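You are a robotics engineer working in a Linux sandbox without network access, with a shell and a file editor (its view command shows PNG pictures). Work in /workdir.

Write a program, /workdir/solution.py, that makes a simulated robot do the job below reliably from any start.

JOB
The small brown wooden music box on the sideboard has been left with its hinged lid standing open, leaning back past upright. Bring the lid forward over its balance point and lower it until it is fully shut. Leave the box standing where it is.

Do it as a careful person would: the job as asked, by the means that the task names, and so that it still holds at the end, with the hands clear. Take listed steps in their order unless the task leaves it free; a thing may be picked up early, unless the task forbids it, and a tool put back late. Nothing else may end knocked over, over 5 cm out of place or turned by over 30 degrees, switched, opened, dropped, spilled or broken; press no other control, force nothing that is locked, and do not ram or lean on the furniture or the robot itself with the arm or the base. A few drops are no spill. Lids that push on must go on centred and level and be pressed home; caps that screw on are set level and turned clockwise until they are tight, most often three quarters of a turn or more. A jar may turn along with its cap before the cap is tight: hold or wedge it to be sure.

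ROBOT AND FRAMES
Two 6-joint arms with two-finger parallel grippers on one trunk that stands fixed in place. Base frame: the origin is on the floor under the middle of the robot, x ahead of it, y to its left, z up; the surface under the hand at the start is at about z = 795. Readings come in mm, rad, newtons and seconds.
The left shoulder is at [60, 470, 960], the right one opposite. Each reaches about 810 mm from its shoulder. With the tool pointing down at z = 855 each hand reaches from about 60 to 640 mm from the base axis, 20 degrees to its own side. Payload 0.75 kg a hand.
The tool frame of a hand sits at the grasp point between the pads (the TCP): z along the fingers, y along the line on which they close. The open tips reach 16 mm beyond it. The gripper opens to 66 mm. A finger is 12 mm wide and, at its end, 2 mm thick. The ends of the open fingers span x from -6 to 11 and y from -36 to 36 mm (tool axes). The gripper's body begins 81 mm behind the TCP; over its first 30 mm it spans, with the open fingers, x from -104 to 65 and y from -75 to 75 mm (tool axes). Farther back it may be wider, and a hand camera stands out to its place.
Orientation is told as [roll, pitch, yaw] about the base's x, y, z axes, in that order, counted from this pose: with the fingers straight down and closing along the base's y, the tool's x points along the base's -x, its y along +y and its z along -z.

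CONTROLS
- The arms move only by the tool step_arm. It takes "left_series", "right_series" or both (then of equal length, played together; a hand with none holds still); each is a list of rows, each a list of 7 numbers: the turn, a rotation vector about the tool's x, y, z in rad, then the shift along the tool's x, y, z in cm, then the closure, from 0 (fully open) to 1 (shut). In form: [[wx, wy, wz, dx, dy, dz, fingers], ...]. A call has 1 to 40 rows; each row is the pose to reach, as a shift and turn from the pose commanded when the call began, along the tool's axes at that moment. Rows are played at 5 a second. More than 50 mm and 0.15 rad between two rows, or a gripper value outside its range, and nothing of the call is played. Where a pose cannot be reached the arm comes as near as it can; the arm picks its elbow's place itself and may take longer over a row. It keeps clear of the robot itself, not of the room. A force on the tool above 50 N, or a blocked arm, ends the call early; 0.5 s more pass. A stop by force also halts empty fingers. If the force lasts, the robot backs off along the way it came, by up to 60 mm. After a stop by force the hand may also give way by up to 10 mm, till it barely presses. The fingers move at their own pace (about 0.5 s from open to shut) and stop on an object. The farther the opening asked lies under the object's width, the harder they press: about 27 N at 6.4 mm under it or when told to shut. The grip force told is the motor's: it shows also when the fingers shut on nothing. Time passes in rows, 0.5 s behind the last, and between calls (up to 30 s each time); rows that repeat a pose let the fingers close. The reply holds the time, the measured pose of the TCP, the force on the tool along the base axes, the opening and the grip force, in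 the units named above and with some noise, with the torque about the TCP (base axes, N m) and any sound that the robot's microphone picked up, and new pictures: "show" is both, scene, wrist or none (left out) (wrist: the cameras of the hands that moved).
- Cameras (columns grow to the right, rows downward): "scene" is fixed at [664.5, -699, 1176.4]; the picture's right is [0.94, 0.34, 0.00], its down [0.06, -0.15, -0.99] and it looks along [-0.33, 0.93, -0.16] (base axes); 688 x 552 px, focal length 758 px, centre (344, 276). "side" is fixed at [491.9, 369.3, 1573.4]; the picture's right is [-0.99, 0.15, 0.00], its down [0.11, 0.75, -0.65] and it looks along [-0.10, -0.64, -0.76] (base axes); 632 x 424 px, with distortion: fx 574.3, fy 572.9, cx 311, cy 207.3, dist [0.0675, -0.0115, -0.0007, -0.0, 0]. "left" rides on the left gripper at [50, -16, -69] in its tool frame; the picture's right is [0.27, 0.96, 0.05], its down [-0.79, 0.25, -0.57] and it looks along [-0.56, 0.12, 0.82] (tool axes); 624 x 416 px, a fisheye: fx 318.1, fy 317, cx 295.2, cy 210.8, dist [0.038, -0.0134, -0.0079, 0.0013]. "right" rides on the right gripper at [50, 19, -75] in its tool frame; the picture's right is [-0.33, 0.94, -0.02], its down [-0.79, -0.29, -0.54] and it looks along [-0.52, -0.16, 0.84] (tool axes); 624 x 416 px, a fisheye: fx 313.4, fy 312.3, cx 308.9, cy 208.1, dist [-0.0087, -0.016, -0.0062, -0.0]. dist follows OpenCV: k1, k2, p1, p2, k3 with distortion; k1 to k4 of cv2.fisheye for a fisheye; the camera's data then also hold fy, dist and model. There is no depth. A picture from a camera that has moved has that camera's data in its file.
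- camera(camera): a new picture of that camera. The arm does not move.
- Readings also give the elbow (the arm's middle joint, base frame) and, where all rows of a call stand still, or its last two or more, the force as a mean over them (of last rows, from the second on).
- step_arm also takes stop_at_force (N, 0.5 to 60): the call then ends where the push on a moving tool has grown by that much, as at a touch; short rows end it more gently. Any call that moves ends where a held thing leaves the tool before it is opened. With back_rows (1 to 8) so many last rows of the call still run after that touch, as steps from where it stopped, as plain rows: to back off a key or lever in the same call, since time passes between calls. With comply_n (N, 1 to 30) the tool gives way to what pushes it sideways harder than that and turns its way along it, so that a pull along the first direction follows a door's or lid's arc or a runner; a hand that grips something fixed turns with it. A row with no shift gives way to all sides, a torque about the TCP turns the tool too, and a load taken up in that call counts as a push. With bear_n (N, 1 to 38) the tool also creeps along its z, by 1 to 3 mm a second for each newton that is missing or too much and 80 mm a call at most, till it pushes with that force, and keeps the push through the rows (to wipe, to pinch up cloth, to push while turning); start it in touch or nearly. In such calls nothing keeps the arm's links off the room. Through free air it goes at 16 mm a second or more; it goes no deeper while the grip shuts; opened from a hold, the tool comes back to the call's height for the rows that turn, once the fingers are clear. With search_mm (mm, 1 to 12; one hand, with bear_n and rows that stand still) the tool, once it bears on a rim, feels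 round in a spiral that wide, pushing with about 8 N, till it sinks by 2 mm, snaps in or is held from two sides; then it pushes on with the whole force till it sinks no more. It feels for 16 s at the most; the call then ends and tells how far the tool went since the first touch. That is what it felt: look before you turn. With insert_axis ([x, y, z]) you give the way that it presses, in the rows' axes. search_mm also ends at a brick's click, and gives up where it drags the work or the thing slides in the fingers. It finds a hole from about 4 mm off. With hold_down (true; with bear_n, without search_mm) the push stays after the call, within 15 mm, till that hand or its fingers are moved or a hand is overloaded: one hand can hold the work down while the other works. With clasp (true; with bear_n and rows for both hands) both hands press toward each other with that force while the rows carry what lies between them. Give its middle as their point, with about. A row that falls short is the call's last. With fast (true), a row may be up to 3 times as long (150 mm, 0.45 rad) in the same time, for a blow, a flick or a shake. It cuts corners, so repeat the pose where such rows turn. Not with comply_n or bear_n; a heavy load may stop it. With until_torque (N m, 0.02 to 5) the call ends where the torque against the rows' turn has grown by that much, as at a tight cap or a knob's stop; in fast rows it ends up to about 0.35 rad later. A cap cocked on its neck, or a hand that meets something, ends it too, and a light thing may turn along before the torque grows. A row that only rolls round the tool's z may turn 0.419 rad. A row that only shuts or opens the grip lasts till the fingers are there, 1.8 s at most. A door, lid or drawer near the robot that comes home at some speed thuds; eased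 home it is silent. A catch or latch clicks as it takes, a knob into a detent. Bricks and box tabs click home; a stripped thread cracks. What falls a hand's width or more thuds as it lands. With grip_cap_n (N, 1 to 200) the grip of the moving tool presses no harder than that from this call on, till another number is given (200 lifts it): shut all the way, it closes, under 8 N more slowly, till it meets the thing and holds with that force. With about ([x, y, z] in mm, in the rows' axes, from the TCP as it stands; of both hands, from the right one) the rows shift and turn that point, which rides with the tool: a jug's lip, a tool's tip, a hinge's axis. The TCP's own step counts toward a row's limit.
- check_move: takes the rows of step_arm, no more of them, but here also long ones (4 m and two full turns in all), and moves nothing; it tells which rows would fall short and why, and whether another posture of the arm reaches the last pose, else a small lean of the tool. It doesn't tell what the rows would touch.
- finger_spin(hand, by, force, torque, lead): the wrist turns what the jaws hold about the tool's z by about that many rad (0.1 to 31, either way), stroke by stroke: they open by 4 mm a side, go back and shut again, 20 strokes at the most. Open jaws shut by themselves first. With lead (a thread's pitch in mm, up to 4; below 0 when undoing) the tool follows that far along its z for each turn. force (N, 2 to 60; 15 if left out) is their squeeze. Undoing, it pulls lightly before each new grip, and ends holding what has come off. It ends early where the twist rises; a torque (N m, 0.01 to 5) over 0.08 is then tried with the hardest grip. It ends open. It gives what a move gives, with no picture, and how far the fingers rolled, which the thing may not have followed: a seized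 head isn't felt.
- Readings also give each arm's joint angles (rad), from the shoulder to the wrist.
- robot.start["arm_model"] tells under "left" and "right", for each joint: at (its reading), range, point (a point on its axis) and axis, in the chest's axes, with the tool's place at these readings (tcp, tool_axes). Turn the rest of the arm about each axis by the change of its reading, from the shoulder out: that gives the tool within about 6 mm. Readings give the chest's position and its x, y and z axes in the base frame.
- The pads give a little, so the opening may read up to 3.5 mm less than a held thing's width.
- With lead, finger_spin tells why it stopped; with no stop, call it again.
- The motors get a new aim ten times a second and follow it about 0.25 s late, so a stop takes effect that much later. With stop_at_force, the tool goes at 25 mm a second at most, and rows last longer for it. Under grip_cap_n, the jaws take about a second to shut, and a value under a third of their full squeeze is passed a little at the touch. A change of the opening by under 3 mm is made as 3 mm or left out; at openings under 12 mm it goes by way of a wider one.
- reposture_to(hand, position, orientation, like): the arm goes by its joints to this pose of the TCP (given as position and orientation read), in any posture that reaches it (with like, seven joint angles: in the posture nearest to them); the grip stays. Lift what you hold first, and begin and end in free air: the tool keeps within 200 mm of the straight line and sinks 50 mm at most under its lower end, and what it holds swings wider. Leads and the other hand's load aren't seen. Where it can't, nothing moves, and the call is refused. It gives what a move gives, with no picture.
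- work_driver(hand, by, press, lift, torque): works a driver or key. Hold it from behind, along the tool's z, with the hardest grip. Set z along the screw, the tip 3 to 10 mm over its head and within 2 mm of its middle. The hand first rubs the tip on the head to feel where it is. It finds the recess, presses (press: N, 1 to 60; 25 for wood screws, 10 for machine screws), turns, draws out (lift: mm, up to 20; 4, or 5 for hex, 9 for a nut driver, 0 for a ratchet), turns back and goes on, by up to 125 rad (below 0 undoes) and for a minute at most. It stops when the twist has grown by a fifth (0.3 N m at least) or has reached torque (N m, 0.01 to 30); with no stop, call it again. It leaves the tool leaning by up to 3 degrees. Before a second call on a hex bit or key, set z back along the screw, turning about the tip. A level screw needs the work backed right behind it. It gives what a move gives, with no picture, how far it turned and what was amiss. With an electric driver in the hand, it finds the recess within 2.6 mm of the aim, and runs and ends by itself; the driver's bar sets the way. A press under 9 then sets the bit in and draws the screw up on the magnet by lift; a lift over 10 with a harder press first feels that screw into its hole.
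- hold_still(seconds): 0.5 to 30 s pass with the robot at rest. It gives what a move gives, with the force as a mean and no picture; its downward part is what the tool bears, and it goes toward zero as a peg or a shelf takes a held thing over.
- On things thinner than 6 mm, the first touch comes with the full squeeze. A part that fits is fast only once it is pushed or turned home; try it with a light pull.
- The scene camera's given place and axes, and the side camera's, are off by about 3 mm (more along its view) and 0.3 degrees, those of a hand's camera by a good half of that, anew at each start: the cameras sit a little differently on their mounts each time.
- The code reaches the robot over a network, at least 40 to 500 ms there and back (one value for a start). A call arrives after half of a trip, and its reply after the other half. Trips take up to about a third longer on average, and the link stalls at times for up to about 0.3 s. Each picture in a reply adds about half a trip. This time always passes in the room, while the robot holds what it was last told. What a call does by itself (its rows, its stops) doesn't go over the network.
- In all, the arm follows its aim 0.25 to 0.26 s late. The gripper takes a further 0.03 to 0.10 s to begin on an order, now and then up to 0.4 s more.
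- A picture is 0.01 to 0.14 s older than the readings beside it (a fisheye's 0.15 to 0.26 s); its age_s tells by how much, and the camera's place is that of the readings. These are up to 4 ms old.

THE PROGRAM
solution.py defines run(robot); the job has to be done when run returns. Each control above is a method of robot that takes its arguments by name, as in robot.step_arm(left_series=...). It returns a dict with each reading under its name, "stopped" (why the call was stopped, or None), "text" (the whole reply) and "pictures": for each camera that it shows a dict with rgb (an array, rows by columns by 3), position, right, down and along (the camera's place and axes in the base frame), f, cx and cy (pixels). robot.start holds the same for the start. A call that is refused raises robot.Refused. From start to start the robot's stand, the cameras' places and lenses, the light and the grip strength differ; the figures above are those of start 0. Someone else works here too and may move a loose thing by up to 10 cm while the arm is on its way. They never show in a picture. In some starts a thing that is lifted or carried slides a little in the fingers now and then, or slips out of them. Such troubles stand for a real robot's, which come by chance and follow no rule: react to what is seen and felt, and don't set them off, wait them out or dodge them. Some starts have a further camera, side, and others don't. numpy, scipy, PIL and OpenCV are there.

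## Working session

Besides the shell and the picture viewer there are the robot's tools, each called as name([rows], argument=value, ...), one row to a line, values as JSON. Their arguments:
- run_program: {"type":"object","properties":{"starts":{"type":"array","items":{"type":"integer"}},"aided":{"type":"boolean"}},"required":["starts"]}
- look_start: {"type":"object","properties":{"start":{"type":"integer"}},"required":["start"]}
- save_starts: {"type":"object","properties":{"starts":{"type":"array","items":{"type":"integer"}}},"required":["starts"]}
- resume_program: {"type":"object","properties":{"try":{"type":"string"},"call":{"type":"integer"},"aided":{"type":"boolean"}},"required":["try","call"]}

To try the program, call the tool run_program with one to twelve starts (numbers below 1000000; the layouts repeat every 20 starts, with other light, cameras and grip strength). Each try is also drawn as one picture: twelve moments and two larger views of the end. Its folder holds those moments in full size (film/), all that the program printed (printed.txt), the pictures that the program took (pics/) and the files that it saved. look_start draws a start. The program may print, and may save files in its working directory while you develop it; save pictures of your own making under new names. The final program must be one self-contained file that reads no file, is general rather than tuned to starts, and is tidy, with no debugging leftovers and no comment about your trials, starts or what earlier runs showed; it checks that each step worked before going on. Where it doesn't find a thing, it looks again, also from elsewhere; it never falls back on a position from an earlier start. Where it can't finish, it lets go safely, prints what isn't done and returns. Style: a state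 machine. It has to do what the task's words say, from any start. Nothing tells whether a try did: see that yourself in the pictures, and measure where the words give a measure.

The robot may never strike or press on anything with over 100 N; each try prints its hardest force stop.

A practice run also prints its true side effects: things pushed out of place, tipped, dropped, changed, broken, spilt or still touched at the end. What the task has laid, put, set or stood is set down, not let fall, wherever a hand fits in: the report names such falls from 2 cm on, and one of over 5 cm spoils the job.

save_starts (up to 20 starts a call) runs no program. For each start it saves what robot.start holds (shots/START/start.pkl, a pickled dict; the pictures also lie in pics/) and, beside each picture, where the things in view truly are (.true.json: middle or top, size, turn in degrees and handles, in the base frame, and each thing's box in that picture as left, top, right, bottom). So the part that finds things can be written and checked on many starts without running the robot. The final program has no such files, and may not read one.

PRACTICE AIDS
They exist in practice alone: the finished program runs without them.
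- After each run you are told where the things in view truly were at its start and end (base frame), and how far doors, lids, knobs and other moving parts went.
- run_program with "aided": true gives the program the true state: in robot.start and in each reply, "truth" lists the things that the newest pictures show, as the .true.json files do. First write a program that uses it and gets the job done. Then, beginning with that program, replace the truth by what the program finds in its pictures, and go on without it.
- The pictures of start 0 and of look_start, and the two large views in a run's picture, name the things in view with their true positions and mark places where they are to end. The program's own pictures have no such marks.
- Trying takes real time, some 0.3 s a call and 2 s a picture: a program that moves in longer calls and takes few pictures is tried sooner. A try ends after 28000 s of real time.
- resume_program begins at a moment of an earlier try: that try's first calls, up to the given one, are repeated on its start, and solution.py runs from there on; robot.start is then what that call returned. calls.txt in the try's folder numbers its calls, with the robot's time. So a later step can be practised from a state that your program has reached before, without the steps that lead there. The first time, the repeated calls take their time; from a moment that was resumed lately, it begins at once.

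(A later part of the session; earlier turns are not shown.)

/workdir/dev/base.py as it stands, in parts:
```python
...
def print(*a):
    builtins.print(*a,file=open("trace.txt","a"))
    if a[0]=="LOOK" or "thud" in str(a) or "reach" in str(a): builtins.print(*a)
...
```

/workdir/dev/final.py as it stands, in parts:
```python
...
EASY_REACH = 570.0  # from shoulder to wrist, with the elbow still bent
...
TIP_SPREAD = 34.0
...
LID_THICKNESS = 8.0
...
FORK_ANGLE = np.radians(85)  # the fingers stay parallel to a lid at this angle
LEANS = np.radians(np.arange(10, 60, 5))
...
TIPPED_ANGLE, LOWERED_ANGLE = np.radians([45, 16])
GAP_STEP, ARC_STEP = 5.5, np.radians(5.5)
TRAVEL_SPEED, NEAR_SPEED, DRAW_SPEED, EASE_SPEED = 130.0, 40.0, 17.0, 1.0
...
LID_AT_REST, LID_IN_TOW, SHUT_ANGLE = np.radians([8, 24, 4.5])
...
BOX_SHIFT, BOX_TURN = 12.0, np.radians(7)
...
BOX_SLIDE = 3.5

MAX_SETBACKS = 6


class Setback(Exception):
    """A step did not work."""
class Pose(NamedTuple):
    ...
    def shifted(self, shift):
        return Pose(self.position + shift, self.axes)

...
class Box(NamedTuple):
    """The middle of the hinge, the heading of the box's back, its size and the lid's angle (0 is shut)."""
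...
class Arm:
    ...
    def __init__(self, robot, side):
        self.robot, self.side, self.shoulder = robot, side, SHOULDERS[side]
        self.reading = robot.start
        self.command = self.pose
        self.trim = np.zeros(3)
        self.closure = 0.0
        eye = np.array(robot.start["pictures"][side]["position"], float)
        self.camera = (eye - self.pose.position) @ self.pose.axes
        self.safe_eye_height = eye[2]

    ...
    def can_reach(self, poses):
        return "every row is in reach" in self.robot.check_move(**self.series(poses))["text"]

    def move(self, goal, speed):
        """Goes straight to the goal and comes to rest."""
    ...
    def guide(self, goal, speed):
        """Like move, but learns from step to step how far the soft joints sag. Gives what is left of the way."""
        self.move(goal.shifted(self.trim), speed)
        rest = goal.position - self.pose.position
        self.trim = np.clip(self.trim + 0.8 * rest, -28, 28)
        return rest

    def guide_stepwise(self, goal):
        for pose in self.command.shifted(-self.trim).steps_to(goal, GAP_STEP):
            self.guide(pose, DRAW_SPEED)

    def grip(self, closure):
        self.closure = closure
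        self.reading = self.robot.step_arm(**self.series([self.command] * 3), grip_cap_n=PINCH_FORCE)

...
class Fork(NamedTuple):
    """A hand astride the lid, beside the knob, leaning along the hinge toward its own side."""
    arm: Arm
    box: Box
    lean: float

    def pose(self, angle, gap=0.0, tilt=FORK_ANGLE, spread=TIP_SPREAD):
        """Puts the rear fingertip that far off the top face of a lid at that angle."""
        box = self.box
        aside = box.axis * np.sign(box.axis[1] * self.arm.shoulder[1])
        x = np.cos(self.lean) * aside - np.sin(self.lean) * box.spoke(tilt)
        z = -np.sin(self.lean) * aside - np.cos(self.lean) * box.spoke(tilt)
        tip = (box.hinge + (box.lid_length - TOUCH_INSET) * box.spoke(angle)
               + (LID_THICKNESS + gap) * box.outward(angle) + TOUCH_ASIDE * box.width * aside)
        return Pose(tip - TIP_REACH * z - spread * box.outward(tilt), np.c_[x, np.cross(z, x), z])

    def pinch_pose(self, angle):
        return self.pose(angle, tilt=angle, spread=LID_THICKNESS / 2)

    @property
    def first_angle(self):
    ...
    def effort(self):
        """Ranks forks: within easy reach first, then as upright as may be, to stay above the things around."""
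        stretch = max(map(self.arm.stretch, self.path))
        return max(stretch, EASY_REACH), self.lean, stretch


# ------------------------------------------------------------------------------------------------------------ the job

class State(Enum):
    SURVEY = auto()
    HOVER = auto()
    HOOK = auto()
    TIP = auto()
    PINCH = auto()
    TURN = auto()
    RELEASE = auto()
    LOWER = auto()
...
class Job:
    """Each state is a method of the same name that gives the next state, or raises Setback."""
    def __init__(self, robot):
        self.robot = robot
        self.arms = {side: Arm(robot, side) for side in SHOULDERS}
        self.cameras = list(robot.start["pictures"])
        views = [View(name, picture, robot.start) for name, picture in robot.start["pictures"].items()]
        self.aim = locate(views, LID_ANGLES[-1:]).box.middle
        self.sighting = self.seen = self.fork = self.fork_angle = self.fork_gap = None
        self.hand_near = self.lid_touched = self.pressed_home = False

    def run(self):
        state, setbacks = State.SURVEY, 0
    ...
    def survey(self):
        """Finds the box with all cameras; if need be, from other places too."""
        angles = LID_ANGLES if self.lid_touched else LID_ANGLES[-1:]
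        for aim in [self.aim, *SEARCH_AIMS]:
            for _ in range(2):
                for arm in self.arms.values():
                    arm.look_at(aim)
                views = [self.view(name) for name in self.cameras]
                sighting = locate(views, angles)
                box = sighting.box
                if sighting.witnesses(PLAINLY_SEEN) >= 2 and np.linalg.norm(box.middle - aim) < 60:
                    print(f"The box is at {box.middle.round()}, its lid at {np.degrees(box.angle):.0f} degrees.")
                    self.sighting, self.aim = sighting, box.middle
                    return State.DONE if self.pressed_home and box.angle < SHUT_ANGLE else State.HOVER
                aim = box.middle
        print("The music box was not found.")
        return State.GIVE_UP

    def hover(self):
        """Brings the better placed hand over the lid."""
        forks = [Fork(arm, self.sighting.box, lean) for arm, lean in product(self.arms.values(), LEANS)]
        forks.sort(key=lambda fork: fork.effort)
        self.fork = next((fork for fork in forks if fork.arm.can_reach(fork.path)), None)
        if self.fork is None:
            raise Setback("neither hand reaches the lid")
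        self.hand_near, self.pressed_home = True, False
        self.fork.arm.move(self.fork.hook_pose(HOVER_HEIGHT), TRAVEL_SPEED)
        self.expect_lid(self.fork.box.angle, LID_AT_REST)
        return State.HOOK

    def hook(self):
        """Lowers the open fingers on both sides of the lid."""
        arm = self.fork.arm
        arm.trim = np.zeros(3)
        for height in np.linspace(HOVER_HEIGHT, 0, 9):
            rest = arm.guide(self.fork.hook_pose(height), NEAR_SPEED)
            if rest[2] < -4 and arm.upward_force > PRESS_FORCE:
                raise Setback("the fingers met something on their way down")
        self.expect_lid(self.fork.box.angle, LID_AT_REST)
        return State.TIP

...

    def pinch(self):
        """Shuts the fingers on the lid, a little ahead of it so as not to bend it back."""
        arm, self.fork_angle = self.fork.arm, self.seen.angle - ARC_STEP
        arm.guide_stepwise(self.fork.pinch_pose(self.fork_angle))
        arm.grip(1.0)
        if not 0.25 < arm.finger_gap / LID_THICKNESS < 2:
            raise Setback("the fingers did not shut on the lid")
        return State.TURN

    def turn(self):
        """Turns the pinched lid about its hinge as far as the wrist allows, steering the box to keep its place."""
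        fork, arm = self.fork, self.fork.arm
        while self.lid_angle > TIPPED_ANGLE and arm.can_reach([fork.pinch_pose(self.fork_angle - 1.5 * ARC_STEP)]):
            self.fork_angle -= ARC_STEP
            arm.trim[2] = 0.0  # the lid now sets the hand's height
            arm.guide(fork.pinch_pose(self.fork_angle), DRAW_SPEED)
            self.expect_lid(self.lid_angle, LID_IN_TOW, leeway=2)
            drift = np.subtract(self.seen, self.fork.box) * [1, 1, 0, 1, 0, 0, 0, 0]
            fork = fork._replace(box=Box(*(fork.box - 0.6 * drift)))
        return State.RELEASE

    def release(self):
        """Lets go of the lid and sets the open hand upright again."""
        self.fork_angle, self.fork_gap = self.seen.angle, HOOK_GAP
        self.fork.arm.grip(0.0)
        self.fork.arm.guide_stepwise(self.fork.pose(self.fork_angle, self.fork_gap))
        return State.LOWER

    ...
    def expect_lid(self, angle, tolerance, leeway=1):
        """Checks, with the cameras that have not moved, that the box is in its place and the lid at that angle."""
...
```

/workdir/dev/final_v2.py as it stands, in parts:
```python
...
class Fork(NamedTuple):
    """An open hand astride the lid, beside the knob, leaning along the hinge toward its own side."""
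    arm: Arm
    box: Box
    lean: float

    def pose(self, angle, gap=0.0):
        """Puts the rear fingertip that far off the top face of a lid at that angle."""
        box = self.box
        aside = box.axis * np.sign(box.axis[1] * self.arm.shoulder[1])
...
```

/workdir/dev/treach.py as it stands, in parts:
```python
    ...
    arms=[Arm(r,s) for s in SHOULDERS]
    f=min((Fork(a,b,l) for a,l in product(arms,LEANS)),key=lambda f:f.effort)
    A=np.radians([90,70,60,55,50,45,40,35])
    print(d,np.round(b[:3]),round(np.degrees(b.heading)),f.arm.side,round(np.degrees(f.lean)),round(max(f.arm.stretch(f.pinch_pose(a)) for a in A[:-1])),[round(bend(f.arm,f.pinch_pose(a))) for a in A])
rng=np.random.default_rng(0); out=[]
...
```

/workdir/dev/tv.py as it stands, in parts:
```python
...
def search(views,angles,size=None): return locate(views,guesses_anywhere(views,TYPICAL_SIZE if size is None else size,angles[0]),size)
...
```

```bash
cd /workdir && python - <<'EOF'
s=open('dev/final.py').read()
def rep(a,b):
    global s
    assert s.count(a)==1,(s.count(a),a)
    s=s.replace(a,b)
rep('''    """A hand astride the lid, beside''','''    """An open hand astride the lid, beside''')
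rep('''    def pose(self, angle, gap=0.0, tilt=FORK_ANGLE, spread=TIP_SPREAD):
        """Puts the rear fingertip that far off the top face of a lid at that angle."""
        box = self.box
''','''    def fingers(self, angle):
        """For a lid at that angle: the fingers' tilt, and how far their tips lie from the TCP to either side."""
        return FORK_ANGLE, TIP_SPREAD

    def pose(self, angle, gap=0.0):
        """Puts the rear fingertip that far off the top face of a lid at that angle."""
        box, (tilt, spread) = self.box, self.fingers(angle)
''')
rep('''
    def pinch_pose(self, angle):
        return self.pose(angle, tilt=angle, spread=LID_THICKNESS / 2)
''','')
rep('''        return max(stretch, EASY_REACH), self.lean, stretch
''','''        return max(stretch, EASY_REACH), self.lean, stretch


class Tongs(Fork):
    """The same hand, shut on the lid and tilting with it."""

    def fingers(self, angle):
        return angle, LID_THICKNESS / 2

    @property
    def path(self):
        return list(map(self.pose, np.linspace(self.first_angle, TIPPED_ANGLE, 4)))
''')
rep('''        self.command = self.pose
        self.trim = np.zeros(3)
        self.closure = 0.0
''','''        self.command = self.guided_to = self.pose
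        self.trim, self.may_sag = np.zeros(3), False
        self.closure = 0.0
''')
rep('''        """Like move, but learns from step to step how far the soft joints sag. Gives what is left of the way."""
        self.move(goal.shifted(self.trim), speed)
''','''        """Like move, but learns from step to step how far the soft joints trail. Gives what is left of the way."""
        self.move(goal.shifted(self.trim * [1, 1, not self.may_sag]), speed)
        self.guided_to = goal
''')
rep('self.command.shifted(-self.trim).steps_to','self.guided_to.steps_to')
rep('''        arm.trim = np.zeros(3)
''','''        arm.trim, arm.may_sag = np.zeros(3), False
''')
a=s.index('    def pinch(self):'); b=s.index('    def release(self):')
s=s[:a]+'''    def pinch(self):
        """Shuts the fingers on the lid. From now on the hand rests on it, which holds the box down."""
        arm, self.fork_angle = self.fork.arm, self.seen.angle - ARC_STEP
        box = self.fork.box._replace(angle=self.fork_angle)
        self.tongs = min((Tongs(arm, box, lean) for lean in LEANS), key=lambda tongs: tongs.effort)
        arm.guide_stepwise(self.tongs.pose(self.fork_angle))
        arm.grip(1.0)
        if not 0.25 < arm.finger_gap / LID_THICKNESS < 2:
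            raise Setback("the fingers did not shut on the lid")
        arm.may_sag = True
        return State.TURN

    def turn(self):
        """Turns the pinched lid about its hinge as far as the wrist allows, steering the box to keep its place."""
        tongs = self.tongs
        while self.lid_angle > TIPPED_ANGLE and tongs.arm.can_reach([tongs.pose(self.fork_angle - 1.5 * ARC_STEP)]):
            self.fork_angle -= ARC_STEP
            tongs.arm.guide(tongs.pose(self.fork_angle), DRAW_SPEED)
            self.expect_lid(self.lid_angle, LID_IN_TOW, leeway=2)
            drift = np.subtract(self.seen, self.fork.box) * [1, 1, 0, 1, 0, 0, 0, 0]
            tongs = tongs._replace(box=Box(*(tongs.box - drift / 3)))
        return State.RELEASE

'''+s[b:]
rep('self.sighting = self.seen = self.fork = self.fork_angle','self.sighting = self.seen = self.fork = self.tongs = self.fork_angle')
rep('''        self.hand_near = self.lid_touched = self.pressed_home = False
''','''        self.hand_near = self.lid_touched = self.pressed_home = False
        self.drags = 0
''')
rep('''                    self.sighting, self.aim = sighting, box.middle
''','''                    self.drags += self.lid_touched and np.linalg.norm((box.middle - self.aim)[:2]) > BOX_SHIFT
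                    self.sighting, self.aim = sighting, box.middle
''')
rep('''        """Brings the better placed hand over the lid."""
''','''        """Brings the better placed hand over the lid."""
        if self.drags >= MAX_DRAGS:
            print("The box keeps sliding along with the lid.")
            return State.GIVE_UP
''')
rep('MAX_SETBACKS = 6\n','MAX_SETBACKS, MAX_DRAGS = 6, 3\n')
open('dev/final.py','w').write(s)
t=open('dev/treach.py').read()
t=t.replace("key=lambda f:f.effort)\n","key=lambda f:f.effort); l0=f.lean; f=min((Tongs(f.arm,b._replace(angle=b.angle-.17),l) for l in LEANS),key=lambda f:f.effort)\n").replace('pinch_pose','pose').replace("f.arm.side,","f.arm.side,round(np.degrees(l0)),")
open('dev/treach.py','w').write(t)
EOF
python dev/treach.py
python - <<'EOF'
import glob,re
for f in sorted(glob.glob('/workdir/runs/01[0-2]_*/trace.txt')):
    L=[l for l in open(f) if l.startswith('ease')]
    def p(l):
        z=float(re.search(r'p \[([^\]]*)',l)[1].split()[2]); e=float(re.search(r'err \[([^\]]*)',l)[1].split()[2]); F=float(re.search(r'F \[([^\]]*)',l)[1].split(',')[2]); a=re.search(r'lid (\S+)',l)[1]
        return z,e,F,float(a) if a!='None' else 99
    P=[p(l) for l in L]
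    free=[round(P[i-4][0]-P[i][0],1) for i in range(4,len(P)) if P[i][3]>0.3]
    print(f.split('/')[-2],len(P),'min4 free',min(free or [99]),'maxF free',max([q[2] for q in P if q[3]>.3] or [0]),'max err free',max([q[1] for q in P if q[3]>.3] or [0]),'end',P[-1][1:])
EOF
```

```text
shots/0 [553. -61. 877.] -21 right 30 25 564 [67, 45, 38, 36, 35, 35, 37, 40]
shots/1 [527.  45. 800.] -20 right 35 35 558 [46, 27, 23, 23, 25, 28, 32, 36]
shots/2 [477. -39. 892.] -58 right 20 30 562 [49, 63, 71, 74, 78, 81, 85, 88]
shots/3 [546. -60. 894.] -55 right 25 30 557 [52, 59, 64, 67, 70, 73, 75, 78]
shots/4 [485. -39. 801.] -28 right 10 10 550 [68, 59, 58, 59, 60, 62, 65, 67]
shots/5 [500.  52. 792.] 38 left 10 10 547 [65, 63, 65, 66, 69, 71, 74, 77]
shots/6 [533. -31. 857.] -41 right 25 20 560 [65, 63, 65, 66, 68, 69, 72, 74]
shots/7 [486. -48. 785.] -17 right 10 10 548 [66, 49, 45, 45, 46, 48, 51, 54]
shots/8 [531.  81. 855.] 47 left 15 10 568 [77, 77, 79, 80, 82, 84, 86, 88]
shots/9 [517. -55. 869.] -25 right 20 10 582 [84, 67, 63, 62, 62, 62, 63, 65]
shots/10 [488.   8. 861.] -8 right 30 25 566 [68, 43, 33, 30, 28, 28, 31, 34]
shots/11 [531.  37. 890.] 32 left 30 20 571 [72, 61, 59, 59, 59, 60, 62, 64]
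shots/12 [499.  -7. 810.] -4 right 25 15 586 [77, 47, 37, 33, 32, 32, 34, 38]
shots/13 [513. -32. 875.] -4 right 35 30 561 [69, 39, 25, 19, 14, 12, 15, 21]
shots/14 [542.  62. 867.] -19 right 50 45 564 [46, 25, 17, 15, 15, 18, 21, 26]
shots/15 [488. -21. 803.] 26 left 20 20 558 [59, 50, 49, 50, 52, 54, 56, 59]
shots/16 [530. 171. 901.] 48 left 10 10 533 [77, 73, 74, 75, 76, 78, 79, 82]
shots/17 [572. -45. 892.] -20 right 40 30 578 [69, 44, 35, 32, 30, 29, 30, 33]
shots/18 [505. 162. 881.] 54 left 10 10 518 [71, 73, 76, 78, 81, 83, 86, 88]
shots/19 [487. -53. 781.] -33 right 10 10 536 [62, 57, 58, 60, 62, 64, 67, 70]
[95, 95, 95, 95, 95, 95, 95, 95, 95, 95, 95, 95, 95, 95, 95, 95, 95, 95, 95, 95, 95, 65, 60, 53, 52, 52, 52, 52, 51, 51, 51, 49, 48, 36, 30, 30, 30, 30, 30, 30, 30, 30, 30, 30, 30, 30, 30, 30, 30, 30]
010_start201 10 min4 free 4.4 maxF free 5.8 max err free 9.3 end (17.7, 12.1, -0.0)
010_start202 11 min4 free 9.8 maxF free 5.2 max err free -6.9 end (-0.5, 16.7, -0.0)
010_start204 25 min4 free 7.2 maxF free 6.4 max err free 6.8 end (11.0, 14.1, -0.0)
010_start205 9 min4 free 10.7 maxF free 5.8 max err free 7.1 end (12.1, 14.4, -0.0)
010_start206 5 min4 free 99 maxF free 6.6 max err free 6.1 end (13.3, 11.8, -0.0)
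010_start208 9 min4 free 11.6 maxF free 8.3 max err free 9.6 end (14.9, 15.2, -0.0)
010_start209 15 min4 free 4.6 maxF free 6.8 max err free 8.0 end (15.9, 12.5, -0.0)
010_start211 11 min4 free 4.2 maxF free 6.2 max err free 8.3 end (16.4, 12.6, -0.0)
010_start212 12 min4 free 3.4 maxF free 2.7 max err free 2.6 end (14.6, 11.6, -0.0)
010_start214 13 min4 free 4.2 maxF free 5.8 max err free 9.0 end (19.0, 8.2, -0.0)
010_start216 9 min4 free 11.3 maxF free 6.1 max err free 5.7 end (11.8, 17.3, -0.0)
010_start218 11 min4 free 11.1 maxF free 8.6 max err free 9.0 end (17.4, 21.0, -0.0)
011_start202 10 min4 free 11.7 maxF free 6.3 max err free -6.7 end (-3.0, 14.8, -0.0)
011_start204 10 min4 free 7.3 maxF free 6.3 max err free 7.7 end (13.0, 15.7, -0.0)
011_start216 9 min4 free 11.5 maxF free 6.5 max err free 6.3 end (12.1, 18.3, -0.0)
011_start217 8 min4 free 99 maxF free 1.6 max err free -5.8 end (7.5, 8.5, -0.0)
011_start218 10 min4 free 11.5 maxF free 9.6 max err free 9.8 end (14.6, 20.1, -0.0)
011_start219 7 min4 free 99 maxF free 5.9 max err free 7.0 end (11.1, 13.5, -0.0)
011_start222 10 min4 free 11.1 maxF free 5.6 max err free 5.8 end (10.7, 13.5, -0.0)
011_start224 9 min4 free 5.5 maxF free 5.8 max err free 8.5 end (13.9, 13.5, -0.0)
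011_start227 16 min4 free 3.2 maxF free 6.1 max err free 8.1 end (12.9, 13.8, -0.0)
011_start231 11 min4 free 4.9 maxF free 5.5 max err free 4.0 end (12.8, 13.1, -0.0)
011_start236 8 min4 free 12.1 maxF free 6.2 max err free 6.7 end (13.5, 18.5, -0.0)
011_start238 9 min4 free 11.9 maxF free 8.4 max err free 7.9 end (13.8, 18.2, -0.0)
012_start200 14 min4 free 3.5 maxF free 7.1 max err free 8.0 end (14.3, 11.2, -0.0)
012_start202 9 min4 free 12.1 maxF free 5.9 max err free -6.9 end (0.3, 16.6, -0.0)
012_start203 11 min4 free 10.9 maxF free 7.6 max err free 10.1 end (16.6, 15.8, -0.0)
012_start205 9 min4 free 6.7 maxF free 4.3 max err free 4.7 end (12.0, 13.4, -0.0)
012_start207 11 min4 free 6.1 maxF free 8.1 max err free 10.7 end (17.4, 19.2, -0.0)
012_start210 12 min4 free 3.6 maxF free 7.1 max err free 9.7 end (19.7, 11.9, -0.0)
012_start215 12 min4 free 10.3 maxF free 6.7 max err free 10.1 end (17.7, 11.4, -0.0)
```

```bash
cd /workdir && cat > dev/force.py <<'EOF'

_draw=Job.draw_lid
def _forced(self):
    global BOX_SLIDE
    _draw(self)
    if self.fork.box.angle-self.seen.angle>np.radians(3): BOX_SLIDE=-99
Job.draw_lid=_forced
EOF
cat > dev/half.py <<'EOF'

_run=run
def run(robot):
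    global DROP
    DROP=('side',) if int(np.asarray(robot.start['pictures']['scene']['rgb']).sum())%2 else ()
    _run(robot)
EOF
cat > dev/summ.py <<'EOF'
import glob,re,sys,numpy as np
for f in sorted(glob.glob(f'/workdir/runs/{sys.argv[1]}_*/trace.txt')):
    rows=[]
    for l in open(f):
        m=re.search(r'lid (\S+) \[([^\]]*)\] (\S+)',l)
        if m and m[1]!='None': rows.append((l.split()[0],float(m[1]),np.array(eval('['+m[2]+']')),float(m[3]),float(re.search(r' g (\S+)',l)[1])))
    p0,y0=rows[0][2:4]
    d=[np.linalg.norm((r[2]-p0)[:2]) for r in rows]
    T=[r for r in rows if r[0]=='turn']
    pr=open(f.replace('trace','printed')).read()
    print(f.split('/')[-2],re.findall(r'(\w+ lean \S+ cams \d)',pr)[0],'maxshift %.0f end %.0f'%(max(d),d[-1]),'lift',max(r[2][2]-p0[2] for r in rows),'maxturn',max(abs(r[3]-y0) for r in rows),'end',rows[-1][3]-y0,'lid',rows[-1][1],'turn',(T[0][1],T[-1][1],T[0][4]) if T else None,'thud' if 'thud' in pr else '',re.findall(r'[A-Z]+: .*',pr))
EOF
cat dev/final.py dev/wrap.py dev/force.py dev/half.py > solution.py
```

```text
(no output)
```

run_program(starts=[313,400,401,402,403,404,405,406,407,408,409,414], aided=true)

```text
start 313: the program ran to its end; ended at 218 s after 201 calls; force stops 0; side effects: none; picture: runs/019_start313/film.png
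truly, at the start (base frame, mm): music box lid middle [527.0, -33.0, 928.0], turned to 100.0 degrees (shut 0.0, open 100.0); music box drum middle [482.0, -30.0, 845.0], turned to -0.0 degrees (shut 0.0, open 360.0); music box middle [463.0, -29.0, 834.0], turned -94.0 degrees; music box crank middle [475.0, -133.0, 821.0], turned to -0.0 degrees (shut 0.0, open 360.0); framed print middle [546.0, 357.0, 899.0], turned -100.0 degrees
truly, at the end (base frame, mm): music box lid middle [468.0, -38.0, 880.0], turned to -0.0 degrees (shut 0.0, open 100.0); music box crank middle [481.0, -143.0, 821.0], turned to -0.0 degrees (shut 0.0, open 360.0); framed print middle [546.0, 357.0, 899.0], turned -100.0 degrees; music box middle [473.0, -39.0, 834.0], turned -96.0 degrees
truly, parts that move: music box lid turns from 0 (shut) to 100 (open) degrees: 100 at the start, -0 to 100 on the way, -0 at the end; music box drum turns from 0 (shut) to 360 (open) degrees: -0 at the start, -0 to -0 on the way, -0 at the end; music box crank turns from 0 (shut) to 360 (open) degrees: -0 at the start, -0 to -0 on the way, -0 at the end; east sideboard drawer slides from 0 (shut) to 297 (open) mm: 0 at the start, 0 to 0 on the way, 0 at the end
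The box is at [473. -29. 872.], its lid at 100 degrees.
right lean 35.0 cams 4
The box slides along, so the lid is taken between the fingers.
LOWER: the box has moved
The box is at [483. -40. 878.], its lid at 42 degrees.
right lean 15.0 cams 4
Done: the lid is shut.

start 400: the program ran to its end; ended at 215 s after 168 calls; force stops 0; side effects: none; picture: runs/019_start400/film.png
truly, at the start (base frame, mm): music box lid middle [566.0, -66.0, 927.0], turned to 100.0 degrees (shut 0.0, open 100.0); music box crank middle [491.0, -143.0, 824.0], turned to 0.0 degrees (shut 0.0, open 360.0); music box drum middle [525.0, -51.0, 847.0], turned to 0.0 degrees (shut 0.0, open 360.0); music box middle [509.0, -45.0, 835.0], turned -111.0 degrees; framed print middle [620.0, 316.0, 901.0], turned -59.0 degrees
truly, at the end (base frame, mm): music box lid middle [509.0, -50.0, 882.0], turned to -0.0 degrees (shut 0.0, open 100.0); music box crank middle [494.0, -150.0, 824.0], turned to -0.0 degrees (shut 0.0, open 360.0); framed print middle [620.0, 316.0, 901.0], turned -59.0 degrees; music box middle [513.0, -52.0, 835.0], turned -111.0 degrees
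truly, parts that move: music box lid turns from 0 (shut) to 100 (open) degrees: 100 at the start, -0 to 100 on the way, -0 at the end; music box crank turns from 0 (shut) to 360 (open) degrees: 0 at the start, 0 to 0 on the way, -0 at the end; music box drum turns from 0 (shut) to 360 (open) degrees: 0 at the start, -0.1 to 0 on the way, -0.1 at the end; east sideboard drawer slides from 0 (shut) to 297 (open) mm: 0 at the start, 0 to 0 on the way, 0 at the end
The box is at [526. -50. 882.], its lid at 101 degrees.
right lean 35.0 cams 4
The box slides along, so the lid is taken between the fingers.
Done: the lid is shut.

start 401: the program ran to its end; ended at 214 s after 198 calls; force stops 0; side effects: none; picture: runs/019_start401/film.png
truly, at the start (base frame, mm): music box lid middle [539.0, 40.0, 846.0], turned to 100.0 degrees (shut 0.0, open 100.0); music box crank middle [469.0, -32.0, 751.0], turned to 0.0 degrees (shut 0.0, open 360.0); framed print middle [523.0, 405.0, 821.0], turned -47.0 degrees; music box drum middle [500.0, 54.0, 772.0], turned to 0.0 degrees (shut 0.0, open 360.0); music box middle [485.0, 60.0, 762.0], turned -110.0 degrees
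truly, at the end (base frame, mm): music box lid middle [493.0, 53.0, 804.0], turned to -0.0 degrees (shut 0.0, open 100.0); framed print middle [523.0, 405.0, 821.0], turned -47.0 degrees; music box crank middle [472.0, -40.0, 751.0], turned to -0.0 degrees (shut 0.0, open 360.0); music box middle [496.0, 51.0, 762.0], turned -115.0 degrees
truly, parts that move: music box lid turns from 0 (shut) to 100 (open) degrees: 100 at the start, -0 to 100 on the way, -0 at the end; music box crank turns from 0 (shut) to 360 (open) degrees: 0 at the start, 0 to 0 on the way, -0 at the end; music box drum turns from 0 (shut) to 360 (open) degrees: 0 at the start, 0 to 0 on the way, -0 at the end; east sideboard drawer slides from 0 (shut) to 270 (open) mm: 0 at the start, 0 to 0 on the way, 0 at the end
The box is at [498.  52. 803.], its lid at 100 degrees.
right lean 35.0 cams 4
The box slides along, so the lid is taken between the fingers.
LOWER: the box has moved
The box is at [510.  45. 800.], its lid at 43 degrees.
right lean 30.0 cams 4
Done: the lid is shut.

start 402: the program ran to its end; ended at 150 s after 157 calls; force stops 0; side effects: none; picture: runs/019_start402/film.png
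truly, at the start (base frame, mm): music box lid middle [485.0, -51.0, 944.0], turned to 100.0 degrees (shut 0.0, open 100.0); music box crank middle [372.0, -67.0, 838.0], turned to -0.0 degrees (shut 0.0, open 360.0); music box drum middle [461.0, -12.0, 862.0], turned to 0.0 degrees (shut 0.0, open 360.0); music box middle [451.0, 3.0, 850.0], turned -148.0 degrees; framed print middle [581.0, 358.0, 917.0], turned -114.0 degrees; east sideboard drawer middle [421.0, -44.0, 692.0], slid to 0.0 (shut 0.0, open 299.0); juice bottle middle [671.0, 139.0, 941.0], turned 30.0 degrees
truly, at the end (base frame, mm): music box lid middle [445.0, 9.0, 897.0], turned to -0.0 degrees (shut 0.0, open 100.0); music box crank middle [368.0, -64.0, 838.0], turned to 0.0 degrees (shut 0.0, open 360.0); music box middle [447.0, 5.0, 850.0], turned -149.0 degrees; framed print middle [581.0, 358.0, 917.0], turned -114.0 degrees; juice bottle middle [671.0, 139.0, 941.0], turned 30.0 degrees
truly, parts that move: music box lid turns from 0 (shut) to 100 (open) degrees: 100 at the start, -0 to 100 on the way, -0 at the end; music box crank turns from 0 (shut) to 360 (open) degrees: -0 at the start, -0 to -0 on the way, 0 at the end; music box drum turns from 0 (shut) to 360 (open) degrees: 0 at the start, 0 to 0 on the way, -0 at the end; east sideboard drawer slides from 0 (shut) to 299 (open) mm: 0 at the start, 0 to 0 on the way, 0 at the end
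The box is at [459.  -1. 890.], its lid at 99 degrees.
right lean 25.0 cams 4
The box slides along, so the lid is taken between the fingers.
ease ['heard: thud']
Done: the lid is shut.

start 403: the program ran to its end; ended at 155 s after 149 calls; force stops 0; side effects: none; picture: runs/019_start403/film.png
truly, at the start (base frame, mm): music box lid middle [550.0, -66.0, 947.0], turned to 92.9 degrees (shut 0.0, open 100.0); music box crank middle [446.0, -92.0, 842.0], turned to -0.0 degrees (shut 0.0, open 360.0); music box drum middle [529.0, -35.0, 864.0], turned to 0.0 degrees (shut 0.0, open 360.0); music box middle [518.0, -20.0, 853.0], turned -145.0 degrees; east sideboard drawer middle [487.0, -60.0, 696.0], slid to 0.0 (shut 0.0, open 300.0); framed print middle [645.0, 345.0, 921.0], turned -35.0 degrees
truly, at the end (base frame, mm): music box lid middle [510.0, -8.0, 899.0], turned to -0.0 degrees (shut 0.0, open 100.0); music box crank middle [441.0, -85.0, 842.0], turned to 0.0 degrees (shut 0.0, open 360.0); music box middle [512.0, -12.0, 853.0], turned -144.0 degrees; framed print middle [645.0, 345.0, 921.0], turned -35.0 degrees
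truly, parts that move: music box lid turns from 0 (shut) to 100 (open) degrees: 92.9 at the start, -0 to 92.9 on the way, -0 at the end; music box crank turns from 0 (shut) to 360 (open) degrees: -0 at the start, -0 to -0 on the way, 0 at the end; music box drum turns from 0 (shut) to 360 (open) degrees: 0 at the start, 0 to 0 on the way, 0 at the end; east sideboard drawer slides from 0 (shut) to 300 (open) mm: 0 at the start, 0 to 0 on the way, 0 at the end
The box is at [529. -30. 889.], its lid at 94 degrees.
right lean 25.0 cams 4
The box slides along, so the lid is taken between the fingers.
Done: the lid is shut.

start 404: the program ran to its end; ended at 150 s after 127 calls; force stops 0; side effects: none; picture: runs/019_start404/film.png
truly, at the start (base frame, mm): music box lid middle [491.0, -43.0, 847.0], turned to 93.0 degrees (shut 0.0, open 100.0); music box drum middle [461.0, -27.0, 773.0], turned to 0.0 degrees (shut 0.0, open 360.0); music box crank middle [419.0, -105.0, 753.0], turned to -0.0 degrees (shut 0.0, open 360.0); music box middle [447.0, -19.0, 763.0], turned -118.0 degrees; framed print middle [538.0, 297.0, 822.0], turned -50.0 degrees; lid middle [614.0, -309.0, 821.0], turned 110.0 degrees; blueberry jam jar middle [614.0, -309.0, 775.0], turned 110.0 degrees
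truly, at the end (base frame, mm): music box lid middle [440.0, -17.0, 805.0], turned to -0.0 degrees (shut 0.0, open 100.0); framed print middle [538.0, 297.0, 822.0], turned -50.0 degrees; music box crank middle [414.0, -105.0, 753.0], turned to 0.0 degrees (shut 0.0, open 360.0); music box drum middle [458.0, -27.0, 773.0], turned to 0.3 degrees (shut 0.0, open 360.0); music box middle [444.0, -19.0, 763.0], turned -119.0 degrees; lid middle [614.0, -309.0, 821.0], turned 110.0 degrees
truly, parts that move: music box lid turns from 0 (shut) to 100 (open) degrees: 93 at the start, -0 to 93 on the way, -0 at the end; music box drum turns from 0 (shut) to 360 (open) degrees: 0 at the start, 0 to 0.3 on the way, 0.3 at the end; music box crank turns from 0 (shut) to 360 (open) degrees: -0 at the start, -0 to -0 on the way, 0 at the end; east sideboard drawer slides from 0 (shut) to 268 (open) mm: 0 at the start, 0 to 0 on the way, 0 at the end
The box is at [453. -28. 804.], its lid at 94 degrees.
right lean 10.0 cams 3
The box slides along, so the lid is taken between the fingers.
Done: the lid is shut.

start 405: the program ran to its end; ended at 172 s after 162 calls; force stops 0; side effects: none; picture: runs/019_start405/film.png
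truly, at the start (base frame, mm): music box lid middle [510.0, 60.0, 836.0], turned to 100.0 degrees (shut 0.0, open 100.0); framed print middle [510.0, 349.0, 814.0], turned -79.0 degrees; music box drum middle [480.0, 36.0, 765.0], turned to 0.0 degrees (shut 0.0, open 360.0); music box middle [467.0, 26.0, 755.0], turned -52.0 degrees; music box crank middle [534.0, -33.0, 745.0], turned to 0.0 degrees (shut 0.0, open 360.0)
truly, at the end (base frame, mm): music box lid middle [464.0, 20.0, 796.0], turned to -0.0 degrees (shut 0.0, open 100.0); framed print middle [510.0, 349.0, 814.0], turned -79.0 degrees; music box drum middle [479.0, 33.0, 765.0], turned to -0.0 degrees (shut 0.0, open 360.0); music box middle [467.0, 23.0, 755.0], turned -50.0 degrees; music box crank middle [536.0, -34.0, 745.0], turned to 0.0 degrees (shut 0.0, open 360.0); preserve jar lid middle [647.0, -262.0, 806.0], turned 78.0 degrees
truly, parts that move: music box lid turns from 0 (shut) to 100 (open) degrees: 100 at the start, -0 to 100 on the way, -0 at the end; music box drum turns from 0 (shut) to 360 (open) degrees: 0 at the start, 0 to 0 on the way, -0 at the end; music box crank turns from 0 (shut) to 360 (open) degrees: 0 at the start, 0 to 0 on the way, 0 at the end; east sideboard drawer slides from 0 (shut) to 266 (open) mm: 0 at the start, 0 to 0 on the way, 0 at the end; east gable window catch turns from 0 (shut) to 90 (open) degrees: -0 at the start, -0 to -0 on the way, -0 at the end
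The box is at [481.  39. 791.], its lid at 98 degrees.
left lean 10.0 cams 4
The box slides along, so the lid is taken between the fingers.
Done: the lid is shut.

start 406: the program ran to its end; ended at 188 s after 181 calls; force stops 0; side effects: none; picture: runs/019_start406/film.png
truly, at the start (base frame, mm): music box lid middle [543.0, -40.0, 908.0], turned to 100.0 degrees (shut 0.0, open 100.0); music box crank middle [444.0, -86.0, 807.0], turned to 0.0 degrees (shut 0.0, open 360.0); music box drum middle [510.0, -11.0, 829.0], turned to 0.0 degrees (shut 0.0, open 360.0); music box middle [497.0, 1.0, 819.0], turned -131.0 degrees; preserve jar lid middle [655.0, -158.0, 896.0], turned 48.0 degrees; framed print middle [571.0, 357.0, 884.0], turned -137.0 degrees; preserve jar lid middle [674.0, 162.0, 896.0], turned 142.0 degrees; preserve jar middle [655.0, -158.0, 841.0], turned 48.0 degrees; preserve jar middle [674.0, 162.0, 841.0], turned 142.0 degrees; east sideboard drawer middle [454.0, -41.0, 668.0], slid to 0.0 (shut 0.0, open 288.0)
truly, at the end (base frame, mm): music box lid middle [497.0, -1.0, 862.0], turned to -0.0 degrees (shut 0.0, open 100.0); music box crank middle [445.0, -90.0, 807.0], turned to -0.0 degrees (shut 0.0, open 360.0); preserve jar lid middle [655.0, -158.0, 896.0], turned 48.0 degrees; music box middle [500.0, -4.0, 819.0], turned -132.0 degrees; framed print middle [571.0, 357.0, 884.0], turned -137.0 degrees; preserve jar lid middle [674.0, 162.0, 896.0], turned 142.0 degrees; preserve jar middle [655.0, -158.0, 841.0], turned 48.0 degrees; preserve jar middle [674.0, 162.0, 841.0], turned 142.0 degrees
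truly, parts that move: music box lid turns from 0 (shut) to 100 (open) degrees: 100 at the start, -0 to 100 on the way, -0 at the end; music box crank turns from 0 (shut) to 360 (open) degrees: 0 at the start, 0 to 0 on the way, -0 at the end; music box drum turns from 0 (shut) to 360 (open) degrees: 0 at the start, 0 to 0 on the way, -0 at the end; east sideboard drawer slides from 0 (shut) to 288 (open) mm: 0 at the start, 0 to 0 on the way, 0 at the end
The box is at [511. -13. 856.], its lid at 101 degrees.
right lean 25.0 cams 4
The box slides along, so the lid is taken between the fingers.
ease ['heard: thud']
Done: the lid is shut.

start 407: the program ran to its end; ended at 174 s after 165 calls; force stops 0; side effects: none; picture: runs/019_start407/film.png
truly, at the start (base frame, mm): music box lid middle [498.0, -52.0, 831.0], turned to 100.0 degrees (shut 0.0, open 100.0); framed print middle [527.0, 290.0, 810.0], turned -38.0 degrees; music box drum middle [460.0, -40.0, 759.0], turned to 0.0 degrees (shut 0.0, open 360.0); music box middle [445.0, -35.0, 749.0], turned -107.0 degrees; music box crank middle [433.0, -126.0, 739.0], turned to 0.0 degrees (shut 0.0, open 360.0)
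truly, at the end (base frame, mm): music box lid middle [443.0, -37.0, 789.0], turned to -0.0 degrees (shut 0.0, open 100.0); framed print middle [527.0, 290.0, 810.0], turned -38.0 degrees; music box crank middle [431.0, -128.0, 739.0], turned to 0.0 degrees (shut 0.0, open 360.0); music box middle [446.0, -38.0, 749.0], turned -110.0 degrees
truly, parts that move: music box lid turns from 0 (shut) to 100 (open) degrees: 100 at the start, -0 to 100 on the way, -0 at the end; music box drum turns from 0 (shut) to 360 (open) degrees: 0 at the start, 0 to 0 on the way, -0 at the end; music box crank turns from 0 (shut) to 360 (open) degrees: 0 at the start, 0 to 0 on the way, 0 at the end; east sideboard drawer slides from 0 (shut) to 268 (open) mm: 0 at the start, 0 to 0 on the way, 0 at the end
The box is at [460. -41. 782.], its lid at 99 degrees.
right lean 10.0 cams 4
The box slides along, so the lid is taken between the fingers.
Done: the lid is shut.

start 408: the program ran to its end; ended at 169 s after 156 calls; force stops 0; side effects: none; picture: runs/019_start408/film.png
truly, at the start (base frame, mm): music box lid middle [540.0, 91.0, 905.0], turned to 100.0 degrees (shut 0.0, open 100.0); music box drum middle [511.0, 59.0, 825.0], turned to 0.0 degrees (shut 0.0, open 360.0); framed print middle [550.0, 439.0, 877.0], turned -123.0 degrees; music box middle [499.0, 47.0, 814.0], turned -43.0 degrees; preserve jar lid middle [678.0, 158.0, 889.0], turned 92.0 degrees; preserve jar middle [678.0, 158.0, 833.0], turned 92.0 degrees; music box crank middle [582.0, -8.0, 802.0], turned to 0.0 degrees (shut 0.0, open 360.0); preserve jar lid middle [665.0, -153.0, 889.0], turned 2.0 degrees
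truly, at the end (base frame, mm): music box lid middle [492.0, 33.0, 860.0], turned to -0.0 degrees (shut 0.0, open 100.0); music box drum middle [507.0, 49.0, 825.0], turned to -6.2 degrees (shut 0.0, open 360.0); music box middle [495.0, 36.0, 814.0], turned -42.0 degrees; preserve jar lid middle [665.0, -153.0, 889.0], turned 2.0 degrees; framed print middle [550.0, 439.0, 877.0], turned -123.0 degrees; music box crank middle [580.0, -16.0, 802.0], turned to 0.0 degrees (shut 0.0, open 360.0); preserve jar lid middle [678.0, 158.0, 889.0], turned 92.0 degrees; preserve jar middle [665.0, -153.0, 833.0], turned 2.0 degrees
truly, parts that move: music box lid turns from 0 (shut) to 100 (open) degrees: 100 at the start, -0 to 100 on the way, -0 at the end; music box drum turns from 0 (shut) to 360 (open) degrees: 0 at the start, -6.2 to 0 on the way, -6.2 at the end; music box crank turns from 0 (shut) to 360 (open) degrees: 0 at the start, 0 to 0 on the way, 0 at the end; east sideboard drawer slides from 0 (shut) to 291 (open) mm: 0 at the start, 0 to 0 on the way, 0 at the end
The box is at [512.  53. 855.], its lid at 100 degrees.
left lean 15.0 cams 4
The box slides along, so the lid is taken between the fingers.
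ease ['heard: thud']
Done: the lid is shut.

start 409: the program ran to its end; ended at 133 s after 138 calls; force stops 0; side effects: none; picture: runs/019_start409/film.png
truly, at the start (base frame, mm): music box lid middle [524.0, -58.0, 920.0], turned to 92.9 degrees (shut 0.0, open 100.0); music box drum middle [491.0, -43.0, 840.0], turned to 0.0 degrees (shut 0.0, open 360.0); music box middle [475.0, -35.0, 829.0], turned -115.0 degrees; music box crank middle [450.0, -131.0, 818.0], turned to -0.0 degrees (shut 0.0, open 360.0); framed print middle [557.0, 325.0, 894.0], turned -47.0 degrees; juice bottle middle [665.0, 88.0, 918.0], turned 151.0 degrees; east sideboard drawer middle [432.0, -80.0, 674.0], slid to 0.0 (shut 0.0, open 292.0)
truly, at the end (base frame, mm): music box lid middle [470.0, -35.0, 874.0], turned to -0.0 degrees (shut 0.0, open 100.0); music box crank middle [450.0, -132.0, 818.0], turned to 0.0 degrees (shut 0.0, open 360.0); framed print middle [557.0, 325.0, 894.0], turned -47.0 degrees; music box middle [474.0, -37.0, 829.0], turned -114.0 degrees; washing-up liquid middle [650.0, -244.0, 907.0], turned -39.0 degrees; juice bottle middle [665.0, 88.0, 918.0], turned 151.0 degrees
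truly, parts that move: music box lid turns from 0 (shut) to 100 (open) degrees: 92.9 at the start, -0 to 92.9 on the way, -0 at the end; music box drum turns from 0 (shut) to 360 (open) degrees: 0 at the start, 0 to 0 on the way, 0 at the end; music box crank turns from 0 (shut) to 360 (open) degrees: -0 at the start, -0 to -0 on the way, 0 at the end; east sideboard drawer slides from 0 (shut) to 292 (open) mm: 0 at the start, 0 to 0 on the way, 0 at the end
The box is at [488. -44. 864.], its lid at 92 degrees.
right lean 20.0 cams 4
The box slides along, so the lid is taken between the fingers.
Done: the lid is shut.

start 414: the program ran to its end; ended at 175 s after 166 calls; force stops 0; side effects: none; picture: runs/019_start414/film.png
truly, at the start (base frame, mm): music box lid middle [555.0, 57.0, 919.0], turned to 100.0 degrees (shut 0.0, open 100.0); music box drum middle [513.0, 72.0, 838.0], turned to 0.0 degrees (shut 0.0, open 360.0); music box middle [495.0, 77.0, 827.0], turned -109.0 degrees; music box crank middle [479.0, -25.0, 815.0], turned to 0.0 degrees (shut 0.0, open 360.0); framed print middle [580.0, 425.0, 893.0], turned -138.0 degrees; east sideboard drawer middle [472.0, 14.0, 670.0], slid to 0.0 (shut 0.0, open 297.0)
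truly, at the end (base frame, mm): music box lid middle [506.0, 70.0, 872.0], turned to -0.0 degrees (shut 0.0, open 100.0); music box crank middle [488.0, -33.0, 815.0], turned to -0.0 degrees (shut 0.0, open 360.0); music box middle [511.0, 68.0, 827.0], turned -113.0 degrees; framed print middle [580.0, 425.0, 893.0], turned -138.0 degrees
truly, parts that move: music box lid turns from 0 (shut) to 100 (open) degrees: 100 at the start, -0 to 100 on the way, -0 at the end; music box drum turns from 0 (shut) to 360 (open) degrees: 0 at the start, 0 to 0 on the way, -0 at the end; music box crank turns from 0 (shut) to 360 (open) degrees: 0 at the start, 0 to 0 on the way, -0 at the end; east sideboard drawer slides from 0 (shut) to 297 (open) mm: 0 at the start, 0 to 0 on the way, 0 at the end
The box is at [510.  76. 869.], its lid at 100 degrees.
right lean 50.0 cams 3
The box slides along, so the lid is taken between the fingers.
LOWER: the box has moved
The box is at [521.  65. 870.], its lid at 45 degrees.
right lean 40.0 cams 3
ease ['heard: thud']
Done: the lid is shut.
```

```bash
cd /workdir && python dev/summ.py 019
```

```text
019_start313 right lean 35.0 cams 4 maxshift 14 end 14 lift 0.0 maxturn 3.0 end -2.0 lid -0.0 turn (90.3, 42.6, 10.7)  ['LOWER: the box has moved']
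019_start400 right lean 35.0 cams 4 maxshift 8 end 8 lift 1.0 maxturn 1.0 end 0.0 lid -0.0 turn (91.4, 47.8, 10.9)  []
019_start401 right lean 35.0 cams 4 maxshift 20 end 14 lift 0.0 maxturn 5.0 end -5.0 lid -0.0 turn (94.9, 42.6, 10.4)  ['LOWER: the box has moved']
019_start402 right lean 25.0 cams 4 maxshift 4 end 4 lift 0.0 maxturn 2.0 end -1.0 lid -0.0 turn (85.6, 43.3, 10.5) thud []
019_start403 right lean 25.0 cams 4 maxshift 10 end 10 lift 1.0 maxturn 1.0 end 1.0 lid -0.0 turn (75.7, 43.9, 10.2)  []
019_start404 right lean 10.0 cams 3 maxshift 3 end 3 lift 2.0 maxturn 1.0 end -1.0 lid -0.0 turn (76.1, 43.5, 9.6)  []
019_start405 left lean 10.0 cams 4 maxshift 7 end 3 lift 1.0 maxturn 2.0 end 2.0 lid -0.0 turn (84.0, 42.4, 10.0)  []
019_start406 right lean 25.0 cams 4 maxshift 6 end 6 lift 0.0 maxturn 3.0 end -1.0 lid -0.0 turn (94.8, 48.3, 10.7) thud []
019_start407 right lean 10.0 cams 4 maxshift 4 end 3 lift 2.0 maxturn 3.0 end -3.0 lid -0.0 turn (86.3, 46.1, 9.4)  []
019_start408 left lean 15.0 cams 4 maxshift 12 end 12 lift 2.0 maxturn 1.0 end 1.0 lid -0.0 turn (83.1, 53.8, 10.7) thud []
019_start409 right lean 20.0 cams 4 maxshift 2 end 2 lift 0.0 maxturn 1.0 end 1.0 lid -0.0 turn (73.9, 39.7, 11.1)  []
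019_start414 right lean 50.0 cams 3 maxshift 18 end 18 lift 0.0 maxturn 4.0 end -4.0 lid -0.0 turn (89.8, 44.9, 10.2) thud ['LOWER: the box has moved']
```

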